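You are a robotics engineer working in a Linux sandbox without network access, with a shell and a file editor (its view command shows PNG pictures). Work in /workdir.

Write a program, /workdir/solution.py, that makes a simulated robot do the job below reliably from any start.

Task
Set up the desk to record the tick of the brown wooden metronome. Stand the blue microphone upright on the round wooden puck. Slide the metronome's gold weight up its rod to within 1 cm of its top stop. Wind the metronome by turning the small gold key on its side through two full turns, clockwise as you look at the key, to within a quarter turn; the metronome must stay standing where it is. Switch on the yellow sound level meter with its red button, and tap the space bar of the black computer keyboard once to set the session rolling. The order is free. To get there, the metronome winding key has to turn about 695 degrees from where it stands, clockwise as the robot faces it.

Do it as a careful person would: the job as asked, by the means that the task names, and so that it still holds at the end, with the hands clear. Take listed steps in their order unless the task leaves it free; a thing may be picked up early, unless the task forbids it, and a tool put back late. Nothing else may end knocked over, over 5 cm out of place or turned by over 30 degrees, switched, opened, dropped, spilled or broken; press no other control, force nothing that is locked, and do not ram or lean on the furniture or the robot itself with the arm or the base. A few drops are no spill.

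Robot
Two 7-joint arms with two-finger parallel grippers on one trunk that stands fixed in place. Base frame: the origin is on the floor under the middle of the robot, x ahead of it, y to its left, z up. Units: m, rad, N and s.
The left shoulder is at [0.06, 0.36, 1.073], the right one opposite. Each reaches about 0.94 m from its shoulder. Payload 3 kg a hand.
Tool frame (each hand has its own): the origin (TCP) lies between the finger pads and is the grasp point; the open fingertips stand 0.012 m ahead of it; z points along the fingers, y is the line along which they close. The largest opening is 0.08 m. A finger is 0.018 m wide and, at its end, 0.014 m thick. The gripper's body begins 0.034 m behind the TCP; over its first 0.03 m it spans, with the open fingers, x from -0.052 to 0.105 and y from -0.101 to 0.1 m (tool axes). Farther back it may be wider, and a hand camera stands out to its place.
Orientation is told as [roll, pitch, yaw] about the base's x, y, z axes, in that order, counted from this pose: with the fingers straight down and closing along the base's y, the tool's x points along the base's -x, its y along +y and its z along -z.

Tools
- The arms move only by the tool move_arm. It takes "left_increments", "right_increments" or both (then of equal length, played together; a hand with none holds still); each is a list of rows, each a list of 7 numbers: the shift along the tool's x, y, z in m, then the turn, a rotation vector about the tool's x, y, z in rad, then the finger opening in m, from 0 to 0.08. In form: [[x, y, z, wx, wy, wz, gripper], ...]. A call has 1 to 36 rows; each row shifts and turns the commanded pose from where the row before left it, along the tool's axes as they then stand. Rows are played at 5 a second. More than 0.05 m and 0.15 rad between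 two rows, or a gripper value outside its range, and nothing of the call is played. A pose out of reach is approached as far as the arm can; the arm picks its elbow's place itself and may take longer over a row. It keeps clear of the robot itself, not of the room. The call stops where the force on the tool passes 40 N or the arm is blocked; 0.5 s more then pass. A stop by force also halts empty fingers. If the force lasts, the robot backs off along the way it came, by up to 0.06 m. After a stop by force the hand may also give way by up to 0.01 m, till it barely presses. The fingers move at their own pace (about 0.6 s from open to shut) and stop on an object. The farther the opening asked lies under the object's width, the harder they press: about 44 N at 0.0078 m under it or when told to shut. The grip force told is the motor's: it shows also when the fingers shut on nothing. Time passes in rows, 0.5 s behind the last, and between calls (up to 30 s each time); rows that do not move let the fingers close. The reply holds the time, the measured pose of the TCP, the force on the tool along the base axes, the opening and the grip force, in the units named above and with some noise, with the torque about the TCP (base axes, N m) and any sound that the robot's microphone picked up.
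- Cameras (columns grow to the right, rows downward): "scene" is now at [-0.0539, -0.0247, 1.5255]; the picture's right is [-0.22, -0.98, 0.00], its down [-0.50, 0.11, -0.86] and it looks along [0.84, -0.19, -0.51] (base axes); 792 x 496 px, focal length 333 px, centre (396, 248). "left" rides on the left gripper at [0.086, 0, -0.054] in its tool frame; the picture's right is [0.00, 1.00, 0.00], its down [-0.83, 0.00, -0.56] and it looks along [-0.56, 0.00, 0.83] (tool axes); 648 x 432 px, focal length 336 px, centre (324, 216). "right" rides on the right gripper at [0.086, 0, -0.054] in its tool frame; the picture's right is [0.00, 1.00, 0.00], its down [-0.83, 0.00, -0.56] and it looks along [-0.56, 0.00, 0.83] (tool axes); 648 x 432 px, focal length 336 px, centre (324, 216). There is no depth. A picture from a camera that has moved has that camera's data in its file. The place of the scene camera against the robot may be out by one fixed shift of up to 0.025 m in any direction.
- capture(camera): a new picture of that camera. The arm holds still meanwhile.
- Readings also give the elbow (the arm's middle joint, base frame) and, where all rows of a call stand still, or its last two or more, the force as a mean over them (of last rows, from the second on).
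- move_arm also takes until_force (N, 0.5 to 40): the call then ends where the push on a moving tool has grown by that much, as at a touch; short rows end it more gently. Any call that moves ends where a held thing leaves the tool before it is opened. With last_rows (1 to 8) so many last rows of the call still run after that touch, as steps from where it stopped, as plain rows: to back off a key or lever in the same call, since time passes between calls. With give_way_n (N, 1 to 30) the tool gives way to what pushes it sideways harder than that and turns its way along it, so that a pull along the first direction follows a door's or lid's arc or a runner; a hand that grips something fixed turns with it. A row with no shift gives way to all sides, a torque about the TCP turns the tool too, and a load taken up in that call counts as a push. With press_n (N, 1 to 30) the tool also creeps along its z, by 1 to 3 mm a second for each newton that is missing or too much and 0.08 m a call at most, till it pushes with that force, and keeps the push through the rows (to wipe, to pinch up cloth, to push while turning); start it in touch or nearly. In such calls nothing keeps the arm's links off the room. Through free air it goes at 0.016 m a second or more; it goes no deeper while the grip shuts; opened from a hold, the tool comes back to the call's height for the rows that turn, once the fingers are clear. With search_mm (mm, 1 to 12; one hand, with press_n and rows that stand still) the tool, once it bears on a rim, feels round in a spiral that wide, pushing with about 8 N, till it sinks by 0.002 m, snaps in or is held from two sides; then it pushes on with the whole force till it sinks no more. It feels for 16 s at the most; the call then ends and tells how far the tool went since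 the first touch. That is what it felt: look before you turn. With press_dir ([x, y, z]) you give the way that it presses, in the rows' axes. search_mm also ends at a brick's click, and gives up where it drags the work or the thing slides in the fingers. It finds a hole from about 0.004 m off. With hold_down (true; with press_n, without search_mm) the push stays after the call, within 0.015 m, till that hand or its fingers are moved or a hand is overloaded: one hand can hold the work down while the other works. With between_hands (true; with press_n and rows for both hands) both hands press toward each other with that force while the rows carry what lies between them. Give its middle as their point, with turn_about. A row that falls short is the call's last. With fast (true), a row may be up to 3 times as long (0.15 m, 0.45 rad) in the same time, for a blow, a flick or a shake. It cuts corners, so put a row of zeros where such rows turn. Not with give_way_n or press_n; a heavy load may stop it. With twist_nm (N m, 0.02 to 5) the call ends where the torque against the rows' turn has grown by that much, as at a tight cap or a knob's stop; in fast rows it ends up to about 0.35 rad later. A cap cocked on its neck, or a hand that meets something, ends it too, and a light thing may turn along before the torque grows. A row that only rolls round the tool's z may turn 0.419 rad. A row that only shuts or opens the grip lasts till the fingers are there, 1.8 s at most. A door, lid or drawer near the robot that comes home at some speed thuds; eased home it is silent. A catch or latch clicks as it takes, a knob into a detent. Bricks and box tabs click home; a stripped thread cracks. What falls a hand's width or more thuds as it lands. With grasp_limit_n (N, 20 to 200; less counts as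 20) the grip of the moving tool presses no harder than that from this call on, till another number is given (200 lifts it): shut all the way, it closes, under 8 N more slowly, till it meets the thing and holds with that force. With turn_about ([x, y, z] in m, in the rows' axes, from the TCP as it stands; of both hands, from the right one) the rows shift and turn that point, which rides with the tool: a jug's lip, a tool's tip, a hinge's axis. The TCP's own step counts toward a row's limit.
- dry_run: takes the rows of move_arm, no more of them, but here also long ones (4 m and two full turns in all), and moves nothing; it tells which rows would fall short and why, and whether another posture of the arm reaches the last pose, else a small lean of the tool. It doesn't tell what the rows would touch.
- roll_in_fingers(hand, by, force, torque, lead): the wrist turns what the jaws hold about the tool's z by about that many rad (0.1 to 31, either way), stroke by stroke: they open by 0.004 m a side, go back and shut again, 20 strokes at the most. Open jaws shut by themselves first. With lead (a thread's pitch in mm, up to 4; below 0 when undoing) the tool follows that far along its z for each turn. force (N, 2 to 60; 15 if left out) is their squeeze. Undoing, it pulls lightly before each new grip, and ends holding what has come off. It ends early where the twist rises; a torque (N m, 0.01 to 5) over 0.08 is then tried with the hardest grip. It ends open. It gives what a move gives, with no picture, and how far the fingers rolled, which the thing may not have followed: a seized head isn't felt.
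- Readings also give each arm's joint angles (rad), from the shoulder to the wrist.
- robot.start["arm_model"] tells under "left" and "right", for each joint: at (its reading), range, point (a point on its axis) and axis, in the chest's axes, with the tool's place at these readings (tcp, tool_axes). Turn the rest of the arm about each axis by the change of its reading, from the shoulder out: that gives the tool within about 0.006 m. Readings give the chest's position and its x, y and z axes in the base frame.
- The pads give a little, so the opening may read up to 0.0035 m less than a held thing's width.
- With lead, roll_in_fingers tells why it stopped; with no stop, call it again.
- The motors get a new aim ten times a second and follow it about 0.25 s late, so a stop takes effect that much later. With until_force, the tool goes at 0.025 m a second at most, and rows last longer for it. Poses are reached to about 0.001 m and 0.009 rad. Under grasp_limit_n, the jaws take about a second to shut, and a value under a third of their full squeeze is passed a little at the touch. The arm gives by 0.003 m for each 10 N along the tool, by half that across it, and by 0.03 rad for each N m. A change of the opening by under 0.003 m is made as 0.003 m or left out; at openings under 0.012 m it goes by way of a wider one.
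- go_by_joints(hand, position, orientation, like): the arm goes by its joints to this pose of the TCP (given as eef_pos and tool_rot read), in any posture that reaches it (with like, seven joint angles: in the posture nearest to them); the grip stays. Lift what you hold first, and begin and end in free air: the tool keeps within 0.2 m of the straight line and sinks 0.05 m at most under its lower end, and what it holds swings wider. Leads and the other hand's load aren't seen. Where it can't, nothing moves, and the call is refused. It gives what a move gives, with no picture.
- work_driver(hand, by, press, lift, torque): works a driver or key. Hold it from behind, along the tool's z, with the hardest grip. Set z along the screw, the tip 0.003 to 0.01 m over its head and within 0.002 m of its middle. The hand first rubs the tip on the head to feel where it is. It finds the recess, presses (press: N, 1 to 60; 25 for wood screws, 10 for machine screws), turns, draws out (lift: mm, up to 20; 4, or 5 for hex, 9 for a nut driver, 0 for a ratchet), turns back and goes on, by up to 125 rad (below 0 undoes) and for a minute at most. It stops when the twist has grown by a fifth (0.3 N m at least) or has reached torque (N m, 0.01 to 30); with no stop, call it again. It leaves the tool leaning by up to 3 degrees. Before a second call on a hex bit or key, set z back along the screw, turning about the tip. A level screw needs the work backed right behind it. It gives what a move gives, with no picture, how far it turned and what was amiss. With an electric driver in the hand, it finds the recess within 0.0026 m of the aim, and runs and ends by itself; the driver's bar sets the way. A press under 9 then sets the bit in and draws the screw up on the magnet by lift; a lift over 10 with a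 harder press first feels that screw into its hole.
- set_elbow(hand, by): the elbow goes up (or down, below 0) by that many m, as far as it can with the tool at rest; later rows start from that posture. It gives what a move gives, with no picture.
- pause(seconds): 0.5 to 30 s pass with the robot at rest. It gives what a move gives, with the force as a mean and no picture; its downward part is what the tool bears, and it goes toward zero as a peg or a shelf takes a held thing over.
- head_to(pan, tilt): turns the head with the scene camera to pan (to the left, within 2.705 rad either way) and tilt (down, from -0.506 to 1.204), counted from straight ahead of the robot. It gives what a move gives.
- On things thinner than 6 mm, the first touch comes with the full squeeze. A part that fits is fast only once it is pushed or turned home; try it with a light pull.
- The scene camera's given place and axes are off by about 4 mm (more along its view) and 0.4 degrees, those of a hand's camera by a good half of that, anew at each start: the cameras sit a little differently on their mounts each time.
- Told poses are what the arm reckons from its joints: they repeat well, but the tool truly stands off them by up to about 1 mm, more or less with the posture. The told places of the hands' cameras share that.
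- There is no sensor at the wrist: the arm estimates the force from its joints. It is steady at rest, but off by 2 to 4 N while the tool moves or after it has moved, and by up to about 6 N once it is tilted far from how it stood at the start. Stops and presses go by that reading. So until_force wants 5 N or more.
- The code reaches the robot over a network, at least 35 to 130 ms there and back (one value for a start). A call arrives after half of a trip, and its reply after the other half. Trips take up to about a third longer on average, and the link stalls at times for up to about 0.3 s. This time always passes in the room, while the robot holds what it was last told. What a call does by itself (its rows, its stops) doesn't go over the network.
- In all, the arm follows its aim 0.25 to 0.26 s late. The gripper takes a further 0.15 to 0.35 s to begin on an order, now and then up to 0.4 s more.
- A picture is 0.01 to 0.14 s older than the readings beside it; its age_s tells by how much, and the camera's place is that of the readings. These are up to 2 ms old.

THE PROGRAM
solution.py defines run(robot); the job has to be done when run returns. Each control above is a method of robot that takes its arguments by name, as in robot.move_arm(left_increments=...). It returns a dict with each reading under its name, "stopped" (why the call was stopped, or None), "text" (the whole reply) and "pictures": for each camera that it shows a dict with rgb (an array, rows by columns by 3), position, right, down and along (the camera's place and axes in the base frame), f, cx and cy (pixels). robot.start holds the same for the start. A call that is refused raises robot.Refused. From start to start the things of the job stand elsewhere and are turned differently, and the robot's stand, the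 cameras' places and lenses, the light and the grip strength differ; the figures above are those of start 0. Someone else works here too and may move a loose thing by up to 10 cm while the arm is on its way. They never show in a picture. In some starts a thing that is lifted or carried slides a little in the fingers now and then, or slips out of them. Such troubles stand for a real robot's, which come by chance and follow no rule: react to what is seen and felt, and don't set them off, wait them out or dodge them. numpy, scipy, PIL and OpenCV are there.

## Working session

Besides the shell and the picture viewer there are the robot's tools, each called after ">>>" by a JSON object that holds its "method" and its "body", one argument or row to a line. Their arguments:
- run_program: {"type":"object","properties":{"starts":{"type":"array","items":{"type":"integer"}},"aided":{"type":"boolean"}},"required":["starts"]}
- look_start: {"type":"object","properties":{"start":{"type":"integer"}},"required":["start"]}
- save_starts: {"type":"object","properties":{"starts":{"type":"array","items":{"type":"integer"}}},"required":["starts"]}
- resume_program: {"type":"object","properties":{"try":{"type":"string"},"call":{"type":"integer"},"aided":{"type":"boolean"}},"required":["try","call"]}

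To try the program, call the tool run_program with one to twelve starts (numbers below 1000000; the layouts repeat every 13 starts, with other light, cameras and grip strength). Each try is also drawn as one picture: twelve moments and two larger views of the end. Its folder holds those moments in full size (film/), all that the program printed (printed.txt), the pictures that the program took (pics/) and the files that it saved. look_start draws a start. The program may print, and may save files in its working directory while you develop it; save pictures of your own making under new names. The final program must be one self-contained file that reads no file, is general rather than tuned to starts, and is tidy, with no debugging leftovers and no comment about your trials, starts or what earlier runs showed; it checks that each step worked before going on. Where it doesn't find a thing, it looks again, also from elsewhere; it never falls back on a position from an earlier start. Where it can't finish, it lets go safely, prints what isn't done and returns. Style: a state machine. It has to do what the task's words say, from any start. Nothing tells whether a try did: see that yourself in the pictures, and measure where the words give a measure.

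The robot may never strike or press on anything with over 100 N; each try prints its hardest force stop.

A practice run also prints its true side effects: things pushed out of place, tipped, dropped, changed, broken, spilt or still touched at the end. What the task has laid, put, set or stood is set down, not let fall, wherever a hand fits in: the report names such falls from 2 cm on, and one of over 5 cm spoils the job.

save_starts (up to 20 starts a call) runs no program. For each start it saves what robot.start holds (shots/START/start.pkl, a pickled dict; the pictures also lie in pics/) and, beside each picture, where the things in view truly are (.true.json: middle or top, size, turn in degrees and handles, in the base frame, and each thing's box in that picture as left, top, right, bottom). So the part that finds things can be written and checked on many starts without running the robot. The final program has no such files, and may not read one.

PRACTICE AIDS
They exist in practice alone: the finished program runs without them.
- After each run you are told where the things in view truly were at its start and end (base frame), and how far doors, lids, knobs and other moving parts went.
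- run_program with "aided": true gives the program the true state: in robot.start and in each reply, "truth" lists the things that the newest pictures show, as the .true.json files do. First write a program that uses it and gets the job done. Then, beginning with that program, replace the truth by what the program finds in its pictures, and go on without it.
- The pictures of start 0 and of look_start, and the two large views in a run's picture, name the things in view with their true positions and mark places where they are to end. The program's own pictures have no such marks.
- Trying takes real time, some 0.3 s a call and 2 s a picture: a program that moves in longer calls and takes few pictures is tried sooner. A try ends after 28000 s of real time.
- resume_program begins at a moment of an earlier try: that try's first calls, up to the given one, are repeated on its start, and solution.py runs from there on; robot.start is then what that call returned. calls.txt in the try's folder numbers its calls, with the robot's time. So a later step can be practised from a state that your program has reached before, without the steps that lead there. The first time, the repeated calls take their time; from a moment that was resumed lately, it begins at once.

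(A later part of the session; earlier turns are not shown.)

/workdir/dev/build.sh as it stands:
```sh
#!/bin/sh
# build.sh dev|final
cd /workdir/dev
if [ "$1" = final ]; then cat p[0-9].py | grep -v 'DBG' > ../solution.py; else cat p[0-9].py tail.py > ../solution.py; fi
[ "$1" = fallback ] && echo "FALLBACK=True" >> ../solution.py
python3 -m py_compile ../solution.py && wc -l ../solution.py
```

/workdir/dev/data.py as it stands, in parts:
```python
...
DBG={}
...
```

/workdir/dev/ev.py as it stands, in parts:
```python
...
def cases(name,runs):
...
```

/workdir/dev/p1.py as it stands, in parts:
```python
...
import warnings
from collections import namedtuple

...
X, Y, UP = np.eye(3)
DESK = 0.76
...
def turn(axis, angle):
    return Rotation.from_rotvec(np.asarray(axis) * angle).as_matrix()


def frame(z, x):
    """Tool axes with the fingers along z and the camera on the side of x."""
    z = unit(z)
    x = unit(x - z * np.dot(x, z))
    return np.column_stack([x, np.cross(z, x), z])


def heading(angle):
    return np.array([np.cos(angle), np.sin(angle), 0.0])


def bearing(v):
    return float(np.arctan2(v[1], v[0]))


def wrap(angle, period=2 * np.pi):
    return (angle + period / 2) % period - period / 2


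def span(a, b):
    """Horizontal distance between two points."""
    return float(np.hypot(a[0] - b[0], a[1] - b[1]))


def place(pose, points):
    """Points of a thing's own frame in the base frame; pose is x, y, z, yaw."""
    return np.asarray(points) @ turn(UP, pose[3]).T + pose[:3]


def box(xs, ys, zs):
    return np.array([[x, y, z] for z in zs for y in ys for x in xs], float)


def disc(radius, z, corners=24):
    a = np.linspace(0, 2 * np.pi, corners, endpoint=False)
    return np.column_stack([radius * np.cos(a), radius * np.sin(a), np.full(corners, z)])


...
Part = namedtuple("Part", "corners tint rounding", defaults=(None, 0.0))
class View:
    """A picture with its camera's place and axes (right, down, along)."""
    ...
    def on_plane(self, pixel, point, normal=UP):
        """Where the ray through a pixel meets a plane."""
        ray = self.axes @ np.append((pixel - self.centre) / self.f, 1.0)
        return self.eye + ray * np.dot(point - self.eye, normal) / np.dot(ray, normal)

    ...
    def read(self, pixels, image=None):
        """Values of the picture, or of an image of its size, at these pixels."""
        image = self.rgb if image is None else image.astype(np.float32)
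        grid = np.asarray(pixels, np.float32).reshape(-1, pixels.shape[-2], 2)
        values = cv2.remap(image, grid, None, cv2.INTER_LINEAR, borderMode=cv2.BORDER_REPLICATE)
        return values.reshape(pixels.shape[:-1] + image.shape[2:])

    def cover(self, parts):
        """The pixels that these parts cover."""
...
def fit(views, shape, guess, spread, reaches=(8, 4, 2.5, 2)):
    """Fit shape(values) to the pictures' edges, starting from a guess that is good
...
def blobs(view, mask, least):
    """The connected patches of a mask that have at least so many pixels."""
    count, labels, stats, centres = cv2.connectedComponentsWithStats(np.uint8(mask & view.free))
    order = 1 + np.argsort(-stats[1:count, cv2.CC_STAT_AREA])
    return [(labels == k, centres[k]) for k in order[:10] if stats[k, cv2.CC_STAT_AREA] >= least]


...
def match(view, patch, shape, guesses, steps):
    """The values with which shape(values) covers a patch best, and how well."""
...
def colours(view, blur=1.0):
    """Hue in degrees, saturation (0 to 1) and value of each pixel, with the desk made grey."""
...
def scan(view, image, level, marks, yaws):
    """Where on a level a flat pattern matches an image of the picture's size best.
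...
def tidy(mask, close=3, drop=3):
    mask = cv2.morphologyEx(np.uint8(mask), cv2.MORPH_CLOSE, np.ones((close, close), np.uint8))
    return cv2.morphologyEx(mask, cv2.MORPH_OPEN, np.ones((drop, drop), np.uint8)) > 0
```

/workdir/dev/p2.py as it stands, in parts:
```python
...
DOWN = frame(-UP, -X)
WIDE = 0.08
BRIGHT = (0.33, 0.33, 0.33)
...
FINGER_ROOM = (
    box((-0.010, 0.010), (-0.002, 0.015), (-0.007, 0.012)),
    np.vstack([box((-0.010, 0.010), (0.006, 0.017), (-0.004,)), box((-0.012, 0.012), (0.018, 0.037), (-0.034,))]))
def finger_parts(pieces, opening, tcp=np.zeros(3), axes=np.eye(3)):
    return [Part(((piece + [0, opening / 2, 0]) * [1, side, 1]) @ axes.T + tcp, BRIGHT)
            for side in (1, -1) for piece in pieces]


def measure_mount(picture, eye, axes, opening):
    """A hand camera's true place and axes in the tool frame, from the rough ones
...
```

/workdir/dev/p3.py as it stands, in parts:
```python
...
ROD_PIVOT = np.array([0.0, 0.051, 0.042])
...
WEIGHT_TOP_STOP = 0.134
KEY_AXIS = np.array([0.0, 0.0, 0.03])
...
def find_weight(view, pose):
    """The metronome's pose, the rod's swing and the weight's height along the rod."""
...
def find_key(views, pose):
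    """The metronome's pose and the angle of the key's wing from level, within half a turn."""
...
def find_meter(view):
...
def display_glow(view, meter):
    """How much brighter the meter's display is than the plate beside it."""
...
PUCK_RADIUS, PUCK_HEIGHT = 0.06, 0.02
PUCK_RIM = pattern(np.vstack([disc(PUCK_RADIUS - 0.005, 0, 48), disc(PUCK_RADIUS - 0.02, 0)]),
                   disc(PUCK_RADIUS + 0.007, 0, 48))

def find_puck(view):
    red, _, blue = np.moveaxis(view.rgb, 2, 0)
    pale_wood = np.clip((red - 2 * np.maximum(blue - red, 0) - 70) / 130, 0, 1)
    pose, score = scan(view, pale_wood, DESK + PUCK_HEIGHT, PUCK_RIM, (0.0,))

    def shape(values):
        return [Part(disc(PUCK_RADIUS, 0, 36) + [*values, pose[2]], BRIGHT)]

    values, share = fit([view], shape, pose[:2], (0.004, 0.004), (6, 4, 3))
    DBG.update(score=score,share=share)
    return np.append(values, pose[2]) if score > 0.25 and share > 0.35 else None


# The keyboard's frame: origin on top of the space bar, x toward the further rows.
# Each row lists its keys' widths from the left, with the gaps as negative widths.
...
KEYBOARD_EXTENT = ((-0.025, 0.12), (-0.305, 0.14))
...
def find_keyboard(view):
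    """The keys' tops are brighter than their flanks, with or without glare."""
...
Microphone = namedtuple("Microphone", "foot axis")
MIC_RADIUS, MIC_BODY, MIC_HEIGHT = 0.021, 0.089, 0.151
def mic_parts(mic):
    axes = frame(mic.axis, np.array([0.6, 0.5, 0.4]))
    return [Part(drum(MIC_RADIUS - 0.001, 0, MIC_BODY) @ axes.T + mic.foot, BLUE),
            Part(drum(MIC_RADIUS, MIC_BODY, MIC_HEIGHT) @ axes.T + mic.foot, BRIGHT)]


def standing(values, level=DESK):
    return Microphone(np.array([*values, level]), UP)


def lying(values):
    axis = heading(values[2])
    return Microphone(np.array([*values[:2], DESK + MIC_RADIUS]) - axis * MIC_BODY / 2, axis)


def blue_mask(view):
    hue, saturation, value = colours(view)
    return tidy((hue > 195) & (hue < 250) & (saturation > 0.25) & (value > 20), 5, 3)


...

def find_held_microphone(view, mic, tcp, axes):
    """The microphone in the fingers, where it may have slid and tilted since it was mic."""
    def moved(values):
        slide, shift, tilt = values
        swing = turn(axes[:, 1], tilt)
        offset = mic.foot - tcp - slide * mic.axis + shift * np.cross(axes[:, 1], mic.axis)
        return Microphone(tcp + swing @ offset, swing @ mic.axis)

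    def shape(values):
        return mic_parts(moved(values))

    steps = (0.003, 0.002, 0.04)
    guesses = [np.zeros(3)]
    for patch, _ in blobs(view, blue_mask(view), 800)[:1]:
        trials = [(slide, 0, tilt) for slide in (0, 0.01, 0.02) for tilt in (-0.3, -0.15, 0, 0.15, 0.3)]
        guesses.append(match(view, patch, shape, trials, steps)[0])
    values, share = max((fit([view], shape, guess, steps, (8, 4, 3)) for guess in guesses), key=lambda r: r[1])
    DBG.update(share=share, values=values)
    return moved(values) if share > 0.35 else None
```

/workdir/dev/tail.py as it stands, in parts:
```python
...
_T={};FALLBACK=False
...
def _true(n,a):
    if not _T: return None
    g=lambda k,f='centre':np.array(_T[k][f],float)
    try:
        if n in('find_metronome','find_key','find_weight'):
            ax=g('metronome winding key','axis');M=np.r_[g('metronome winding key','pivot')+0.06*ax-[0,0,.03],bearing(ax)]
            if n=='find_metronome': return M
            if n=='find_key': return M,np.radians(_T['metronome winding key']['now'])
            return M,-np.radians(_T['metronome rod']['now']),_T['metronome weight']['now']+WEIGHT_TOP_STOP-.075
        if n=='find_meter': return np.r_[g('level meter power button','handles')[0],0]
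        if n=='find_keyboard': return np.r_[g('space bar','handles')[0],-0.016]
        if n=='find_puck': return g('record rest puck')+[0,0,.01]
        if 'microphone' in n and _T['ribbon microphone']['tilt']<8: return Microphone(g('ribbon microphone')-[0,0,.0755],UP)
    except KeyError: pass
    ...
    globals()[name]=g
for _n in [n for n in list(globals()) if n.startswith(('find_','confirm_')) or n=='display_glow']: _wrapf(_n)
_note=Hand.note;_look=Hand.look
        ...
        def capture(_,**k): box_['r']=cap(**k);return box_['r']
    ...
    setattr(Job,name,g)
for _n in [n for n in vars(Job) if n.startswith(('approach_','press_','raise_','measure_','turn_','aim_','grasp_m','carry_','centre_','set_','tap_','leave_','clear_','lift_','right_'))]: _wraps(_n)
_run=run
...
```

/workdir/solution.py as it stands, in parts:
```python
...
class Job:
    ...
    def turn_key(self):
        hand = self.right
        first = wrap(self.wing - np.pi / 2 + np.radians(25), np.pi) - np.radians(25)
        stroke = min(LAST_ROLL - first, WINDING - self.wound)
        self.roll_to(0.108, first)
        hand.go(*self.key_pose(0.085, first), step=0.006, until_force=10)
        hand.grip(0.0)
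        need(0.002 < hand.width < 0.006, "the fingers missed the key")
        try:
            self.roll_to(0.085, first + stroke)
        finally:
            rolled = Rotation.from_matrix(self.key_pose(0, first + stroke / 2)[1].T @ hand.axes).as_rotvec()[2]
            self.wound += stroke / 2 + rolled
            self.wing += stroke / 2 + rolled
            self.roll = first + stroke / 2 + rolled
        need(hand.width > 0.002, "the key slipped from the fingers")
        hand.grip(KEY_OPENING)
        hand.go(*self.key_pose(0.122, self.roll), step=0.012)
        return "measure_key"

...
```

```bash
cd /workdir/dev; cp p3.py /tmp/p3.old; cp p4.py /tmp/p4.old; cp p5.py /tmp/p5.old; python3 - <<'E'
s=open('p3.py').read()
old=s[s.index('def find_puck'):s.index('# The keyboard')]
new='''def pale_wood(view):
    red, _, blue = np.moveaxis(view.rgb, 2, 0)
    return np.clip((red - 2 * np.maximum(blue - red, 0) - 70) / 130, 0, 1)


def puck_top(centre):
    return Part(disc(PUCK_RADIUS, 0, 36) + [*centre[:2], DESK + PUCK_HEIGHT], BRIGHT)


def find_puck(view):
    pose, score = scan(view, pale_wood(view), DESK + PUCK_HEIGHT, PUCK_RIM, (0.0,))
    values, share = fit([view], lambda centre: [puck_top(centre)], pose[:2], (0.004, 0.004), (6, 4, 3))
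    DBG.update(score=score,share=share)
    return np.append(values, pose[2]) if score > 0.25 and share > 0.35 else None


'''
s=s.replace(old,new)
old=s[s.index('def blue_mask'):s.index('def find_held_microphone')]
new='''def middle_of(mic):
    return mic.foot + mic.axis * MIC_HEIGHT / 2


def blue_mask(view, least_hue=195, least_saturation=0.25):
    hue, saturation, value = colours(view)
    return tidy((hue > least_hue) & (hue < 250) & (saturation > least_saturation) & (value > 20), 5, 3)


def find_microphone_on_desk(view):
    """Standing or lying. The narrower sense of blue parts it from a screen's light on the desk."""
    best = (None, 0.0)
    for patch, centre in blobs(view, blue_mask(view), 120) + blobs(view, blue_mask(view, 206, 0.33), 120):
        tries = [(standing, [view.on_plane(centre, (DESK + z) * UP)[:2] for z in (0.02, 0.045, 0.07)], (0.005, 0.005))]
        middle = view.on_plane(centre, (DESK + MIC_RADIUS) * UP)[:2]
        tries += [(lying, [(*middle, a + half) for a in np.arange(0, np.pi, 0.26)], (0.005, 0.005, 0.15))
                  for half in (0, np.pi)]
        for posture, guesses, steps in tries:
            def shape(values):
                return mic_parts(posture(values))

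            values, covered = match(view, patch, shape, guesses, steps)
            if covered > 0.55:
                values, share = fit([view], shape, values, steps, (6, 4, 3))
                if share > 0.4 and covered + share > best[1]:
                    best = (posture(values), covered + share)
                    DBG.update(covered=covered, share=share)
    return best[0]


def find_microphone_on_puck(view, puck):
    """Standing there, known by its outline and by the wood that it hides, as the puck tints its blue."""
    def shape(values):
        return [part._replace(tint=None) for part in mic_parts(standing(values, puck[2]))]

    guesses = np.vstack([np.zeros(3), disc(0.018, 0, 6), disc(0.038, 0, 12)])[:, :2] + puck[:2]
    top, wood = view.cover([puck_top(puck)]) & view.free, pale_wood(view)
    if not top.any():
        return None

    def hiding(values):
        hidden = view.cover(shape(values)) & top
        return np.sum(np.percentile(wood[top], 70) / 2 - wood[hidden]) / top.sum()

    guess = max(guesses, key=hiding)
    if hiding(guess) < 0.005:
        return None
    values, share = fit([view], shape, guess, (0.008, 0.008), (12, 8, 5, 3))
    DBG.update(onshare=share, hiding=hiding(guess))
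    return standing(values, puck[2]) if share > 0.6 and span(values, puck) < PUCK_RADIUS else None


def find_microphone(view, puck):
    return find_microphone_on_puck(view, puck) or find_microphone_on_desk(view)


'''
s=s.replace(old,new)
open('p3.py','w').write(s)
E
cat > p4.py <<'E'
# --------------------------------------------------------------------- hands

class Setback(Exception):
    """A step did not go as planned."""


def need(condition, complaint):
    if not condition:
        raise Setback(complaint)


def sighted(thing, name):
    """What a finder gave, unless that is nothing."""
    need(thing is not None, f"the {name} is out of sight")
    return thing


def leaning(direction, lean, camera_side):
    """Tool axes with the fingers leaning from straight down toward a direction; the
    camera is on that side of the hand (+1) or on the other (-1)."""
    toward = heading(direction)
    return frame(toward * np.sin(lean) - UP * np.cos(lean), camera_side * toward)


class Hand:
    """One arm with its gripper and camera. It remembers the stations in free air
    by which it left home, so that it can always return the same way."""

    def __init__(self, robot, side, home, lookouts):
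        self.robot, self.side = robot, side
        self.home, self.lookouts = np.array(home), np.array(lookouts)
        self.opening = WIDE
        self.stations = []
        self.note(robot.start)
        self.usual_joints = list(robot.start[side + "_joint angles"])
        picture = robot.start["pictures"][side]
        camera_axes = np.column_stack([picture[k] for k in ("right", "down", "along")])
        self.told_mount = self.axes.T @ (picture["position"] - self.tcp), self.axes.T @ camera_axes
        self.mount, self.mount_share = self.told_mount, 0.4
        self.calibrate(picture)

    def note(self, reply):
        self.tcp = np.array(reply[self.side + "_eef_pos"])
        self.axes = Rotation.from_euler("xyz", reply[self.side + "_tool_rot"]).as_matrix() @ DOWN
        self.width = reply[self.side + "_gripper_width"]
        return reply

    def calibrate(self, picture):
        if self.mount_share < 0.78 and self.width > WIDE - 0.002:
            mount, share = measure_mount(picture, *self.told_mount, self.width)
            if share > self.mount_share:
                self.mount, self.mount_share = mount, share

    def look(self, hidden=()):
        picture = self.robot.capture(camera=self.side)["pictures"][self.side]
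        self.calibrate(picture)
        fingers = finger_parts(FINGER_ROOM, self.width, self.tcp, self.axes)
        return View(picture, self.tcp + self.axes @ self.mount[0], self.axes @ self.mount[1], [*fingers, *hidden])

    def rows(self, poses, step, swing=0.14):
        """Rows that take the tool in straight lines through these poses."""
        tcp, axes, rows = self.tcp, self.axes, []
        for position, target in poses:
            shift, twist = position - tcp, Rotation.from_matrix(axes.T @ target).as_rotvec()
            count = int(max(np.linalg.norm(shift) / step, np.linalg.norm(twist) / swing)) + 1
            for k in range(count):
                now = axes @ Rotation.from_rotvec(twist * k / count).as_matrix()
                rows.append([*(now.T @ shift / count).tolist(), *(twist / count).tolist(), self.opening])
            tcp, axes = position, target
        return rows

    def still(self, count):
        return [[0.0] * 6 + [self.opening]] * count

    def play(self, rows, **options):
        for start in range(0, len(rows), 36):
            reply = self.note(self.robot.move_arm(**{self.side + "_increments": rows[start:start + 36]}, **options))
            if reply["stopped"]:
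                break
        return reply

    def arrived(self, position, axes):
        return (np.linalg.norm(self.tcp - position) < 0.005
                and Rotation.from_matrix(self.axes.T @ axes).magnitude() < 0.04)

    def follow(self, poses, step=0.04, swing=0.14, **options):
        for rows in (lambda: self.rows(poses, step, swing), lambda: self.rows(poses[-1:], 0.01, 0.05)):
            stopped = self.play(rows() + self.still(2), **options)["stopped"]
            need(not stopped, f"the {self.side} hand was {stopped}")
            if self.arrived(*poses[-1]):
                return
        raise Setback(f"the {self.side} hand does not reach {np.round(poses[-1][0], 3)}")

    def go(self, position, axes=None, **options):
        self.follow([(position, self.axes if axes is None else axes)], **options)

    def travel(self, *poses):
        """Go on through stations in free air."""
        for pose in poses:
            self.go(*pose)
            self.stations.append(pose)

    def back_off(self, distance):
        self.go(self.tcp - distance * self.axes[:, 2], step=0.012)

    def feel(self, position, step, force):
        """Go toward a position, as far as nothing is in the way."""
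        self.play(self.rows([(position, self.axes)], step) + self.still(2), until_force=force)

    def change_posture(self, position, axes, joints):
        """Go by the joints into the posture nearest to the given one, if need be
        by way of a place a little off the goal."""
        with warnings.catch_warnings():
            warnings.simplefilter("ignore")
            angles = Rotation.from_matrix(axes @ DOWN.T).as_euler("xyz")
        for detour in (0 * UP, 0.04 * UP, 0.02 * UP - 0.04 * X, 0.08 * UP - 0.04 * Y, 0.06 * UP + 0.04 * Y):
            with suppress(self.robot.Refused):
                reply = self.note(self.robot.go_by_joints(hand=self.side, position=(position + detour).tolist(),
                                                          orientation=angles.tolist(), like=list(joints)))
                need(not reply["stopped"], f"the {self.side} arm was {reply['stopped']}")
                return
        raise Setback(f"the {self.side} arm finds no way into the posture")

    def grip(self, opening, **options):
        self.opening = opening
        self.play(self.still(4), **options)

    def press(self, depth, force):
        """Push down by up to depth until the force is met, and lift off at once.
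        Tells whether something clicked."""
        down = self.rows([(self.tcp - depth * UP, self.axes)], 0.002)
        lift = [[*(self.axes.T @ UP * 0.012).tolist(), 0.0, 0.0, 0.0, self.opening]] * 2
        return "click" in self.play(down + lift, until_force=force, last_rows=2)["text"]

    def retreat(self):
        """Return home by the stations."""
        if self.stations:
            self.go(self.stations[-1][0], step=0.02)
        self.opening = WIDE
        if self.stations or not self.arrived(self.home, DOWN):
            self.follow([*self.stations[::-1], (self.home, DOWN)])
        self.stations = []

    def search(self, finder, name):
        """Look from one lookout after another until the finder finds its thing."""
        for lookout in self.lookouts:
            if not self.arrived(lookout, DOWN):
                self.go(lookout, DOWN)
            found = finder(self.look())
            if found is not None:
                return found
        raise Setback(f"the {name} is nowhere to be seen")


E
cat > p5.py <<'E'
# ----------------------------------------------------------------------- job

RIGHT_HOME, LEFT_HOME = (0.52, -0.27, 1.14), (0.55, 0.32, 1.13)
RIGHT_LOOKOUTS = (RIGHT_HOME, (0.58, -0.17, 1.15), (0.48, -0.38, 1.17), (0.66, -0.25, 1.12))
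LEFT_LOOKOUTS = ((0.6, 0.22, 1.13), (0.52, 0.35, 1.15), (0.66, 0.06, 1.13), (0.66, 0.42, 1.13))
LEFT_SHOULDER = np.array([0.06, 0.36, 1.073])

BUTTON_FORCES, BAR_FORCES = (7.0, 15.0, 28.0), (7.0, 10.0, 15.0)
LIT = 1.15
WEIGHT_OPENING, KEY_OPENING, FETCH_OPENING = 0.034, 0.012, 0.062
WINDING, LAST_ROLL = np.radians(705), np.radians(140)
LEVEL_HAND_JOINTS = (-0.85, 1.0, 0.7, 2.5, 2.75, 1.55, -0.6)
MIC_GRIP_HEIGHT = MIC_HEIGHT - 0.021
CARRY_LEVEL = DESK + PUCK_HEIGHT + 0.015
MOST_STEPS = 30


def lean_to_reach(points):
    """The least lean of the left hand that keeps its wrist within reach of these points."""
    for lean in np.radians(np.arange(10, 46, 2)):
        sine, cosine = np.sin(lean), np.cos(lean)
        if all(np.hypot(span(p, LEFT_SHOULDER) - 0.207 * sine - 0.088 * cosine,
                        p[2] - LEFT_SHOULDER[2] + 0.207 * cosine - 0.088 * sine) < 0.685 for p in points):
            break
    return lean


def outward(point):
    return bearing(point - LEFT_SHOULDER)


def way_round(keyboard, start, end):
    """The corners by which a microphone gets from start to end without passing over the keyboard."""
    def inside(point):
        local = turn(UP, -keyboard[3]) @ (point - keyboard[:3])
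        return all(low - MIC_RADIUS < v < high + MIC_RADIUS for v, (low, high) in zip(local, KEYBOARD_EXTENT))

    if not any(inside(point) for point in np.linspace(start, end, 40)):
        return []
    (_, far), sides = KEYBOARD_EXTENT
    corners = place(keyboard, box((far + 0.04,), np.add(sides, (-0.04, 0.04)), (0,)))
    return [min(corners, key=lambda corner: span(corner, start))]


class Job:
    """The state machine. Each state is a method that does one step, checks it and
    names the next state of its task, or None when the task is done. After a
    setback the hands are cleared and the task begins again at its first state."""

    TASKS = (("switching on the level meter", "approach_meter", 3),
             ("raising the metronome's weight", "approach_weight", 3),
             ("winding the metronome", "approach_key", 4),
             ("standing the microphone on the puck", "approach_microphone", 7),
             ("tapping the space bar", "approach_space_bar", 3))

    def __init__(self, robot):
        self.robot = robot
        self.right = Hand(robot, "right", RIGHT_HOME, RIGHT_LOOKOUTS)
        self.left = Hand(robot, "left", LEFT_HOME, LEFT_LOOKOUTS)
        self.meter = self.metronome = self.puck = self.keyboard = self.mic = None
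        self.button_forces, self.bar_forces = list(BUTTON_FORCES), list(BAR_FORCES)
        self.swing = self.height = 0.0
        self.roll, self.wound, self.wing = 0.0, 0.0, None
        self.level_station = None
        self.let_go = None  # the method that frees a hand from what it is at

    def run(self):
        undone = [name for name, first, attempts in self.TASKS
                  if not any(self.attempt(name, first) for _ in range(attempts))]
        if not any(self.attempt("clearing the hands", None) for _ in range(2)):
            undone.append("clearing the hands")
        print("Not done: " + "; ".join(undone) if undone else "The desk is set up.")

    def attempt(self, name, state):
        try:
            self.clear_hands()
            for _ in range(MOST_STEPS):
                if state is None:
                    return True
                state = getattr(self, state)()
            raise Setback("it makes no headway")
        except (Setback, self.robot.Refused) as trouble:
            print(f"Setback in {name}: {trouble}")
            return False

    def clear_hands(self):
        if self.let_go:
            self.let_go()
            self.let_go = None
        self.left.retreat()
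        self.right.retreat()

    # The level meter: the near edge of the shut, leaning fingertips presses the button.

    def meter_pose(self, offset):
        axes = leaning(0.0, np.radians(30), 1)
        return self.meter[:3] + offset - axes @ [-0.009, 0, 0.012], axes

    def look_at_meter(self):
        """From close above, place the meter anew; tells whether its display is lit."""
        for _ in range(3):
            self.right.opening = WIDE
            self.right.go(*self.meter_pose([-0.02, 0, 0.09]))
            view = self.right.look()
            expected, self.meter = self.meter, sighted(find_meter(view), "level meter")
            if span(expected, self.meter) < 0.015:
                return display_glow(view, self.meter) > LIT
        raise Setback("the meter does not stay in its place")

    def approach_meter(self):
        hand = self.right
        self.meter = hand.search(find_meter, "level meter")
        hand.travel((hand.home, turn(UP, 1.6) @ DOWN), self.meter_pose([-0.12, 0, 0.26]),
                    self.meter_pose([-0.02, 0, 0.09]))
        return None if self.look_at_meter() else "press_button"

    def press_button(self):
        need(self.button_forces, "the red button does not give")
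        self.right.opening = 0.0
        self.right.go(*self.meter_pose([0, 0, 0.014]), step=0.012)
        self.right.press(0.024, self.button_forces.pop(0))
        return None if self.look_at_meter() else "press_button"

    # The weight: pinched from the front and lifted along its rod.

    def weight_pose(self, back, height):
        axes = leaning(self.metronome[3] - np.pi / 2, np.radians(64), 1)
        point = turn(Y, self.swing) @ (height * UP) + ROD_PIVOT + [0, 0.008, 0.006]
        return place(self.metronome, point) - back * axes[:, 2], axes

    def weight_lookout(self, back, lean):
        axes = leaning(self.metronome[3] - np.radians(65), lean, 1)
        return place(self.metronome, ROD_PIVOT + 0.115 * UP) - back * axes[:, 2], axes

    def look_at_weight(self):
        """Place the metronome and its weight anew; tells whether the weight is up."""
        for _ in range(3):
            self.right.go(*self.weight_lookout(0.085, np.radians(76)), step=0.02)
            expected = self.metronome
            self.metronome, self.swing, self.height = sighted(find_weight(self.right.look(), expected), "weight")
            if span(expected, self.metronome) < 0.008:
                return self.height > WEIGHT_TOP_STOP - 0.007
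        raise Setback("the metronome does not stay in its place")

    def approach_weight(self):
        hand = self.right
        self.metronome = hand.search(find_metronome, "metronome")
        hand.opening = WEIGHT_OPENING
        hand.travel(self.weight_lookout(0.2, np.radians(40)), self.weight_lookout(0.085, np.radians(76)))
        return None if self.look_at_weight() else "raise_weight"

    def raise_weight(self):
        hand = self.right
        hand.go(*self.weight_pose(0.035, self.height), step=0.02)
        self.let_go = self.leave_weight
        hand.go(*self.weight_pose(0.0, self.height), step=0.008, until_force=10)
        hand.grip(0.0, grasp_limit_n=20)
        need(0.012 < hand.width < 0.024, "the fingers missed the weight")
        hand.go(*self.weight_pose(0.0, WEIGHT_TOP_STOP - 0.003), step=0.004)
        self.leave_weight()
        need(self.look_at_weight(), "the weight is not at the top")

    def leave_weight(self):
        self.right.grip(WEIGHT_OPENING)
        self.let_go = None
        self.right.back_off(0.035)

    # The key: the level hand takes its wing, rolls, lets go and rolls back, stroke by stroke.

    def key_pose(self, back, roll):
        axes = turn(UP, self.metronome[3]) @ turn(X, roll) @ frame(X, UP)
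        return place(self.metronome, KEY_AXIS - back * X), axes

    def roll_to(self, back, roll):
        rolls = np.linspace(self.roll, roll, int(abs(roll - self.roll) / 2) + 2)[1:]
        self.roll = roll
        self.right.follow([self.key_pose(back, r) for r in rolls])

    def approach_key(self):
        hand = self.right
        self.metronome = hand.search(find_metronome, "metronome")
        hand.opening, self.roll = KEY_OPENING, 0.0
        hand.travel((np.array([0.43, -0.33, 1.02]), DOWN))
        position, axes = self.key_pose(0.19, 0.0)
        self.level_station = position + 0.06 * UP, axes
        hand.change_posture(*self.level_station, LEVEL_HAND_JOINTS)
        self.let_go = self.leave_key
        hand.go(self.key_pose(0.14, 0.0)[0] + 0.03 * UP, axes)
        self.metronome, _ = sighted(find_key([hand.look()], self.metronome), "key")
        hand.go(*self.key_pose(0.125, 0.0), step=0.01, until_force=15)
        return "measure_key"

    def measure_key(self):
        views = []
        for roll in np.radians([35, -45]):
            self.roll_to(0.122, roll)
            views.append(self.right.look())
        self.metronome, wing = sighted(find_key(views, self.metronome), "key")
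        if self.wing is not None:
            self.wound += wrap(wing - self.wing, np.pi)
        self.wing = wing
        return "turn_key" if self.wound < WINDING - np.radians(25) else None

    def turn_key(self):
        hand = self.right
        first = wrap(self.wing - np.pi / 2 + np.radians(25), np.pi) - np.radians(25)
        stroke = min(LAST_ROLL - first, WINDING - self.wound)
        self.roll_to(0.108, first)
        hand.go(*self.key_pose(0.085, first), step=0.006, until_force=10)
        hand.grip(0.0, grasp_limit_n=20)
        need(0.002 < hand.width < 0.006, "the fingers missed the key")
        try:
            self.roll_to(0.085, first + stroke)
        finally:
            halfway = self.key_pose(0.0, first + stroke / 2)[1]
            rolled = stroke / 2 + Rotation.from_matrix(halfway.T @ hand.axes).as_rotvec()[2]
            self.wound, self.wing, self.roll = self.wound + rolled, self.wing + rolled, first + rolled
        hand.grip(KEY_OPENING)
        hand.go(*self.key_pose(0.122, self.roll), step=0.012)
        return "measure_key"

    def leave_key(self):
        hand = self.right
        if hand.opening != KEY_OPENING:
            hand.grip(KEY_OPENING)
        if hand.axes[2, 2] > -0.5:
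            hand.go(hand.tcp - 0.04 * hand.axes[:, 2], step=0.012)
            hand.go(*self.level_station)
        hand.change_posture(*hand.stations[-1], hand.usual_joints)

    # The microphone: taken by its head, carried low and set down by touch.

    def look_for_microphone(self, view):
        return find_microphone(view, self.puck)

    def microphone_placed(self):
        return self.mic.axis[2] > 0.5 and span(self.mic.foot, self.puck) < 0.025

    def approach_microphone(self):
        hand = self.left
        self.keyboard = hand.search(find_keyboard, "keyboard")
        self.puck = hand.search(find_puck, "puck")
        self.mic = hand.search(self.look_for_microphone, "microphone")
        return None if self.microphone_placed() else "aim_at_microphone"

    def microphone_stayed(self):
        expected, self.mic = self.mic, sighted(self.look_for_microphone(self.left.look()), "microphone")
        return span(middle_of(expected), middle_of(self.mic)) < 0.012 and expected.axis @ self.mic.axis > 0.95

    def aim_at_microphone(self):
        middle = middle_of(self.mic)
        self.left.opening = WIDE
        self.left.go(middle - 0.09 * heading(outward(middle)) + 0.145 * UP, leaning(outward(middle), 0.17, -1))
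        if not self.microphone_stayed():
            return "aim_at_microphone"
        if self.mic.axis[2] > 0.5:
            return "grasp_microphone"
        ready = self.ready_place()
        near = span(self.mic.foot, ready.foot) < 0.04 and self.mic.axis @ ready.axis > 0.9
        return "raise_microphone" if near else "fetch_microphone"

    def grasp_pose(self, back, up):
        grip = self.mic.foot + MIC_GRIP_HEIGHT * UP
        lean = lean_to_reach([grip, self.puck + (MIC_GRIP_HEIGHT + 0.015) * UP])
        axes = leaning(outward(grip), lean, -1)
        return grip - back * axes[:, 2] + up * UP, axes

    def grasp_microphone(self):
        hand = self.left
        hand.go(*self.grasp_pose(0.045, 0.015), step=0.02)
        if not self.microphone_stayed():
            return "aim_at_microphone"
        self.let_go = self.put_microphone_down
        hand.go(*self.grasp_pose(0.0, 0.0), step=0.008, until_force=10)
        need(self.microphone_stayed(), "the microphone is not between the fingers")
        self.take_microphone()
        self.move_upright(self.mic.foot)
        return "carry_microphone"

    def take_microphone(self):
        hand = self.left
        hand.grip(0.0, grasp_limit_n=200)
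        need(abs(hand.width - 2 * MIC_RADIUS) < 0.006, "the fingers missed the microphone")
        self.mic = self.mic._replace(foot=hand.tcp - self.mic.axis * ((hand.tcp - self.mic.foot) @ self.mic.axis))

    def move_microphone(self, goal, across):
        """Take the held microphone to a goal, with the fingers closing along across."""
        hand = self.left
        foot, axis = hand.axes.T @ (self.mic.foot - hand.tcp), hand.axes.T @ self.mic.axis
        axes = frame(goal.axis, across) @ frame(axis, Y).T
        try:
            hand.go(goal.foot - axes @ foot, axes, step=0.012, swing=0.08)
        finally:
            self.mic = Microphone(hand.tcp + hand.axes @ foot, hand.axes @ axis)
        need(hand.width > MIC_RADIUS, "the microphone slipped from the fingers")

    def move_upright(self, spot):
        """Bring the held microphone to hang upright over a spot, and see how it then sits."""
        hand = self.left
        self.move_microphone(standing(spot[:2], CARRY_LEVEL), heading(outward(spot) + np.pi / 2))
        self.mic = sighted(find_held_microphone(hand.look(), self.mic, hand.tcp, hand.axes), "held microphone")

    def carry_microphone(self):
        for corner in way_round(self.keyboard, self.mic.foot, self.puck):
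            self.move_upright(corner)
        if span(self.mic.foot, self.puck) > 0.11:
            self.move_upright(self.puck + 0.1 * heading(bearing(self.mic.foot - self.puck)))
        return "centre_microphone"

    def centre_microphone(self):
        if self.mic.foot[2] < CARRY_LEVEL - 0.005:
            self.move_upright(self.mic.foot)
        puck = find_puck(self.left.look(mic_parts(self.mic)))
        self.puck = self.right.search(find_puck, "puck") if puck is None else puck
        if span(self.puck, self.mic.foot) < 0.008 and self.mic.axis[2] > np.cos(0.06):
            return "set_microphone"
        self.move_upright(self.puck)
        return "centre_microphone"

    def put_microphone_down(self):
        """Lower the microphone, if it is held, until it touches what is under it; let go and back off."""
        hand = self.left
        if hand.opening == 0 and hand.width > MIC_RADIUS:
            hand.feel(hand.tcp - (self.mic.foot[2] - DESK + 0.012) * UP, 0.002, 6)
        hand.grip(FETCH_OPENING if self.mic.axis[2] < 0.5 else WIDE)
        self.let_go = None
        hand.stations = [(hand.tcp - 0.09 * hand.axes[:, 2] + 0.08 * UP, hand.axes)]
        hand.back_off(0.05)

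    def set_microphone(self):
        self.put_microphone_down()
        self.left.retreat()
        return "approach_microphone"

    # A fallen microphone is laid on the free desk beside the keyboard, where the hand can swing it upright.

    def ready_place(self):
        foot = place(self.keyboard, [0.06, KEYBOARD_EXTENT[1][1] + 0.24, 0])
        return Microphone(np.append(foot[:2], DESK + MIC_RADIUS), heading(self.keyboard[3] - np.pi / 2))

    def take_lying_microphone(self, grip, axes):
        hand = self.left
        hand.opening = FETCH_OPENING
        hand.follow([(grip - back * axes[:, 2] + up * UP, axes) for back, up in ((0.08, 0.06), (0.06, 0.0))])
        self.let_go = self.put_microphone_down
        hand.feel(grip, 0.008, 8)
        self.take_microphone()
        self.move_microphone(self.mic._replace(foot=self.mic.foot + 0.04 * UP), hand.axes[:, 1])

    def fetch_microphone(self):
        hand, middle, ready = self.left, middle_of(self.mic), self.ready_place()
        fingers = leaning(outward(middle), lean_to_reach([middle]), -1)[:, 2]
        self.take_lying_microphone(middle, frame(fingers, -np.copysign(1, self.mic.axis[0]) * self.mic.axis))
        side = np.sign(hand.axes[:, 1] @ np.cross(UP, self.mic.axis))
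        self.move_microphone(ready._replace(foot=ready.foot + 0.04 * UP), side * np.cross(UP, ready.axis))
        self.put_microphone_down()
        hand.retreat()
        self.mic = ready
        return "aim_at_microphone"

    def raise_microphone(self):
        grip = self.mic.foot + MIC_GRIP_HEIGHT * self.mic.axis
        self.take_lying_microphone(grip, leaning(bearing(-self.mic.axis), np.radians(35), 1))
        self.move_upright(grip)
        return "carry_microphone"

    # The space bar: the far edge of the shut fingertips comes down on its middle.

    def bar_pose(self, back, height):
        return place(self.keyboard, [-0.006 - back, 0, 0.012 + height]), turn(UP, self.keyboard[3]) @ DOWN

    def approach_space_bar(self):
        hand = self.left
        self.keyboard = hand.search(find_keyboard, "keyboard")
        hand.travel(self.bar_pose(0.0, 0.25), self.bar_pose(-0.02, 0.13))
        expected, self.keyboard = self.keyboard, sighted(find_keyboard(hand.look()), "keyboard")
        need(span(expected, self.keyboard) < 0.008, "the keyboard is not where it was")
        return "tap_space_bar"

    def tap_space_bar(self):
        hand = self.left
        need(self.bar_forces, "the space bar does not give")
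        hand.opening = 0.0
        hand.go(*self.bar_pose(0.0, 0.012), step=0.015)
        need(hand.press(0.022, self.bar_forces.pop(0)), "the space bar gave no click")


def run(robot):
    Job(robot).run()
E
sed -i 's/^from collections import namedtuple/from collections import namedtuple\nfrom contextlib import suppress/' p1.py
cat > t18.py <<'E'
from data import *
import ev,time
for name in ('find_microphone','confirm_microphone'):
  for d,r,T,v,a,res in ev.cases(name,sorted(glob.glob('/workdir/runs/00[89]*'))):
    puck=np.array(T['record rest puck']['centre'])+[0,0,.01];DBG.clear();t0=time.time();m=find_microphone(v,puck)
    print(d[14:],r['file'][-12:-9],r['state'][:10],m and ((middle_of(m)-T['ribbon microphone']['centre'])*1e3).round(1),m and m.axis[2],{k:round(float(x),2) for k,x in DBG.items()},round(time.time()-t0,1))
E
python3 t18.py
```

```text
008_start0 118 approach_m [ 0.7 -0.9  0.5] 1.0 {'covered': 0.93, 'share': 0.84} 0.4
008_start0 120 aim_at_mic [ 0.6 -0.5  0.5] 1.0 {'covered': 0.95, 'share': 0.79} 0.4
008_start0 122 aim_at_mic [ 0.1 -0.3  0.5] 1.0 {'covered': 0.94, 'share': 0.64} 0.5
008_start0 125 grasp_micr [-0.8 -0.5  0.5] 1.0 {'covered': 0.94, 'share': 0.55} 0.3
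009_start1 132 approach_m [-1.8 -1.8  0.5] 1.0 {'covered': 0.96, 'share': 0.94} 0.5
009_start1 134 aim_at_mic None None {} 0.2
009_start1 136 aim_at_mic [-3.  -1.1  0.5] 1.0 {'covered': 0.99, 'share': 0.64} 0.6
009_start1 139 grasp_micr [-3.4 -0.8  0.5] 1.0 {'covered': 0.97, 'share': 0.54} 0.3
009_start1 150 approach_m [-1.4 -2.1  0.5] 1.0 {'covered': 0.95, 'share': 0.93} 0.5
009_start1 152 aim_at_mic [ 0.  -1.   0.5] 1.0 {'covered': 0.96, 'share': 0.62} 0.5
009_start1 154 aim_at_mic [-3.8 -1.   0.5] 1.0 {'covered': 0.99, 'share': 0.59} 0.7
009_start1 156 grasp_micr [-3.6 -0.7  0.5] 1.0 {'covered': 0.97, 'share': 0.52} 0.5
009_start15 125 approach_m [-0.9  0.7  0.5] 1.0 {'covered': 0.92, 'share': 0.84} 0.7
009_start15 128 aim_at_mic [-0.3  0.7  0.5] 1.0 {'covered': 0.97, 'share': 0.76} 0.8
009_start15 130 aim_at_mic [-0.6  0.6  0.5] 1.0 {'covered': 0.97, 'share': 0.59} 0.6
009_start15 132 grasp_micr [-4.2 -0.   0.5] 1.0 {'covered': 0.94, 'share': 0.62} 0.5
009_start24 117 approach_m [0.1 0.7 0.5] 1.0 {'covered': 0.94, 'share': 0.91} 0.7
009_start24 119 aim_at_mic [0.1 0.2 0.5] 1.0 {'covered': 0.94, 'share': 0.68} 0.7
009_start24 121 aim_at_mic [ 0.1 -0.2  0.5] 1.0 {'covered': 0.97, 'share': 0.66} 0.4
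009_start24 124 grasp_micr [-3.7  0.3  0.5] 1.0 {'covered': 0.96, 'share': 0.58} 0.4
009_start32 118 approach_m [1.1 0.1 0.5] 1.0 {'covered': 0.95, 'share': 0.91} 0.5
009_start32 120 aim_at_mic [ 0.6 -0.2  0.5] 1.0 {'covered': 0.94, 'share': 0.75} 0.2
009_start32 122 aim_at_mic [ 0.1 -0.3  0.5] 1.0 {'covered': 0.95, 'share': 0.78} 0.2
009_start32 125 grasp_micr [-0.1 -0.3  0.5] 1.0 {'covered': 0.94, 'share': 0.6} 0.4
009_start7 117 approach_m [-0.5 -0.1  0.5] 1.0 {'covered': 0.94, 'share': 0.81} 0.4
009_start7 119 aim_at_mic [-0.4  0.4  0.5] 1.0 {'covered': 0.94, 'share': 0.75} 0.4
009_start7 121 aim_at_mic [-0.8  0.5  0.5] 1.0 {'covered': 0.95, 'share': 0.77} 0.4
009_start7 124 grasp_micr [-1.1  0.2  0.5] 1.0 {'covered': 0.95, 'share': 0.54} 0.3
009_start8 118 approach_m [ 1.3 -1.1  0.5] 1.0 {'covered': 0.95, 'share': 0.89} 0.5
009_start8 120 aim_at_mic [ 0.9 -0.2  0.5] 1.0 {'covered': 0.93, 'share': 0.81} 0.6
009_start8 122 aim_at_mic [-0.2  0.2  0.5] 1.0 {'covered': 0.95, 'share': 0.7} 0.6
009_start8 125 grasp_micr [-0.8  0.1  0.5] 1.0 {'covered': 0.94, 'share': 0.49} 0.5
008_start0 146 set_microp [ 0.9 -0.6  0.5] 1.0 {'onshare': 0.82, 'hiding': 0.12} 0.0
009_start1 175 set_microp [-2.6 -1.1 -0.5] 1.0 {'onshare': 0.91, 'hiding': 0.11} 0.0
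009_start15 153 set_microp [-0.2  1.1  0.5] 1.0 {'onshare': 0.79, 'hiding': 0.12} 0.0
009_start24 143 set_microp [ 6.3 -2.2  0.5] 1.0 {'onshare': 0.73, 'hiding': 0.11} 0.0
009_start32 144 set_microp [ 1.3 -0.4  0.5] 1.0 {'onshare': 0.85, 'hiding': 0.09} 0.0
009_start7 143 set_microp [-0.2  1.1  0.5] 1.0 {'onshare': 0.85, 'hiding': 0.09} 0.0
009_start8 146 set_microp [ 0.6 -1.1  0.5] 1.0 {'onshare': 0.83, 'hiding': 0.12} 0.0
```

```bash
cd /workdir/dev; python3 - <<'E'
s=open('p3.py').read()
s=s.replace('''    guess = max(guesses, key=hiding)
    if hiding(guess) < 0.005:
        return None
    values, share = fit([view], shape, guess, (0.008, 0.008), (12, 8, 5, 3))
    DBG.update(onshare=share, hiding=hiding(guess))
    return standing(values, puck[2]) if share > 0.6 and span(values, puck) < PUCK_RADIUS else None


def find_microphone(view, puck):
    return find_microphone_on_puck(view, puck) or find_microphone_on_desk(view)
''','''    values, share = max((fit([view], shape, guess, (0.008, 0.008), (12, 8, 5, 3))
                         for guess in sorted(guesses, key=hiding)[-5:]), key=lambda r: r[1])
    DBG.update(onshare=share, hiding=hiding(values))
    there = share > 0.55 and hiding(values) > 0.005 and span(values, puck) < PUCK_RADIUS
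    return standing(values, puck[2]) if there else None


def find_microphone(view, puck):
    mic = find_microphone_on_desk(view)
    if mic is not None and span(middle_of(mic), puck) > 2 * PUCK_RADIUS:
        return mic
    in_the_puck = mic is not None and mic.axis[2] > 0.5 and span(mic.foot, puck) < PUCK_RADIUS
    return find_microphone_on_puck(view, puck) or (None if in_the_puck else mic)
''')
open('p3.py','w').write(s)
s=open('p5.py').read()
s=s.replace("hand.grip(0.0, grasp_limit_n=200)","hand.grip(0.0)")
s=s.replace('''        hand.change_posture(*self.level_station, LEVEL_HAND_JOINTS)
        self.let_go = self.leave_key
''','''        self.let_go = self.leave_key
        hand.change_posture(*self.level_station, LEVEL_HAND_JOINTS)
''')
open('p5.py','w').write(s)
s=open('tail.py').read()
s=s.replace("if n.startswith(('find_','confirm_')) or","if n.startswith('find_') and '_on_' not in n or")
s=s.replace("'lift_','right_'","'lift_','right_','fetch_','put_'")
s=s.replace("if 'microphone' in n and _T['ribbon microphone']['tilt']<8","if 'microphone' in n and _T['ribbon microphone']['tilt']<8")
open('tail.py','w').write(s)
E
python3 t18.py | tail -8; ./build.sh dev; grep -n "left" ../runs/006_start9/calls.txt | tail -22 | cut -c1-150
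```

```text
009_start8 125 grasp_micr [-0.8  0.1  0.5] 1.0 {'covered': 0.94, 'share': 0.49} 0.5
008_start0 146 set_microp [ 0.9 -0.6  0.5] 1.0 {'onshare': 0.82, 'hiding': 0.12} 0.4
009_start1 175 set_microp [-2.6 -1.1 -0.5] 1.0 {'covered': 0.76, 'share': 0.72, 'onshare': 0.91, 'hiding': 0.11} 0.8
009_start15 153 set_microp [0.4 0.8 0.5] 1.0 {'covered': 0.74, 'share': 0.82, 'onshare': 0.85, 'hiding': 0.12} 0.8
009_start24 143 set_microp [-1.8  2.7  0.5] 1.0 {'onshare': 0.8, 'hiding': 0.12} 0.5
009_start32 144 set_microp [ 27.8 591.6 -19.5] 1.0 {'covered': 0.67, 'share': 0.64} 0.2
009_start7 143 set_microp [ 27.9 591.3 -19.5] 1.0 {'covered': 0.72, 'share': 0.61} 0.2
009_start8 146 set_microp [ 0.5 -1.   0.5] 1.0 {'onshare': 0.84, 'hiding': 0.12} 0.5
1290 ../solution.py
```

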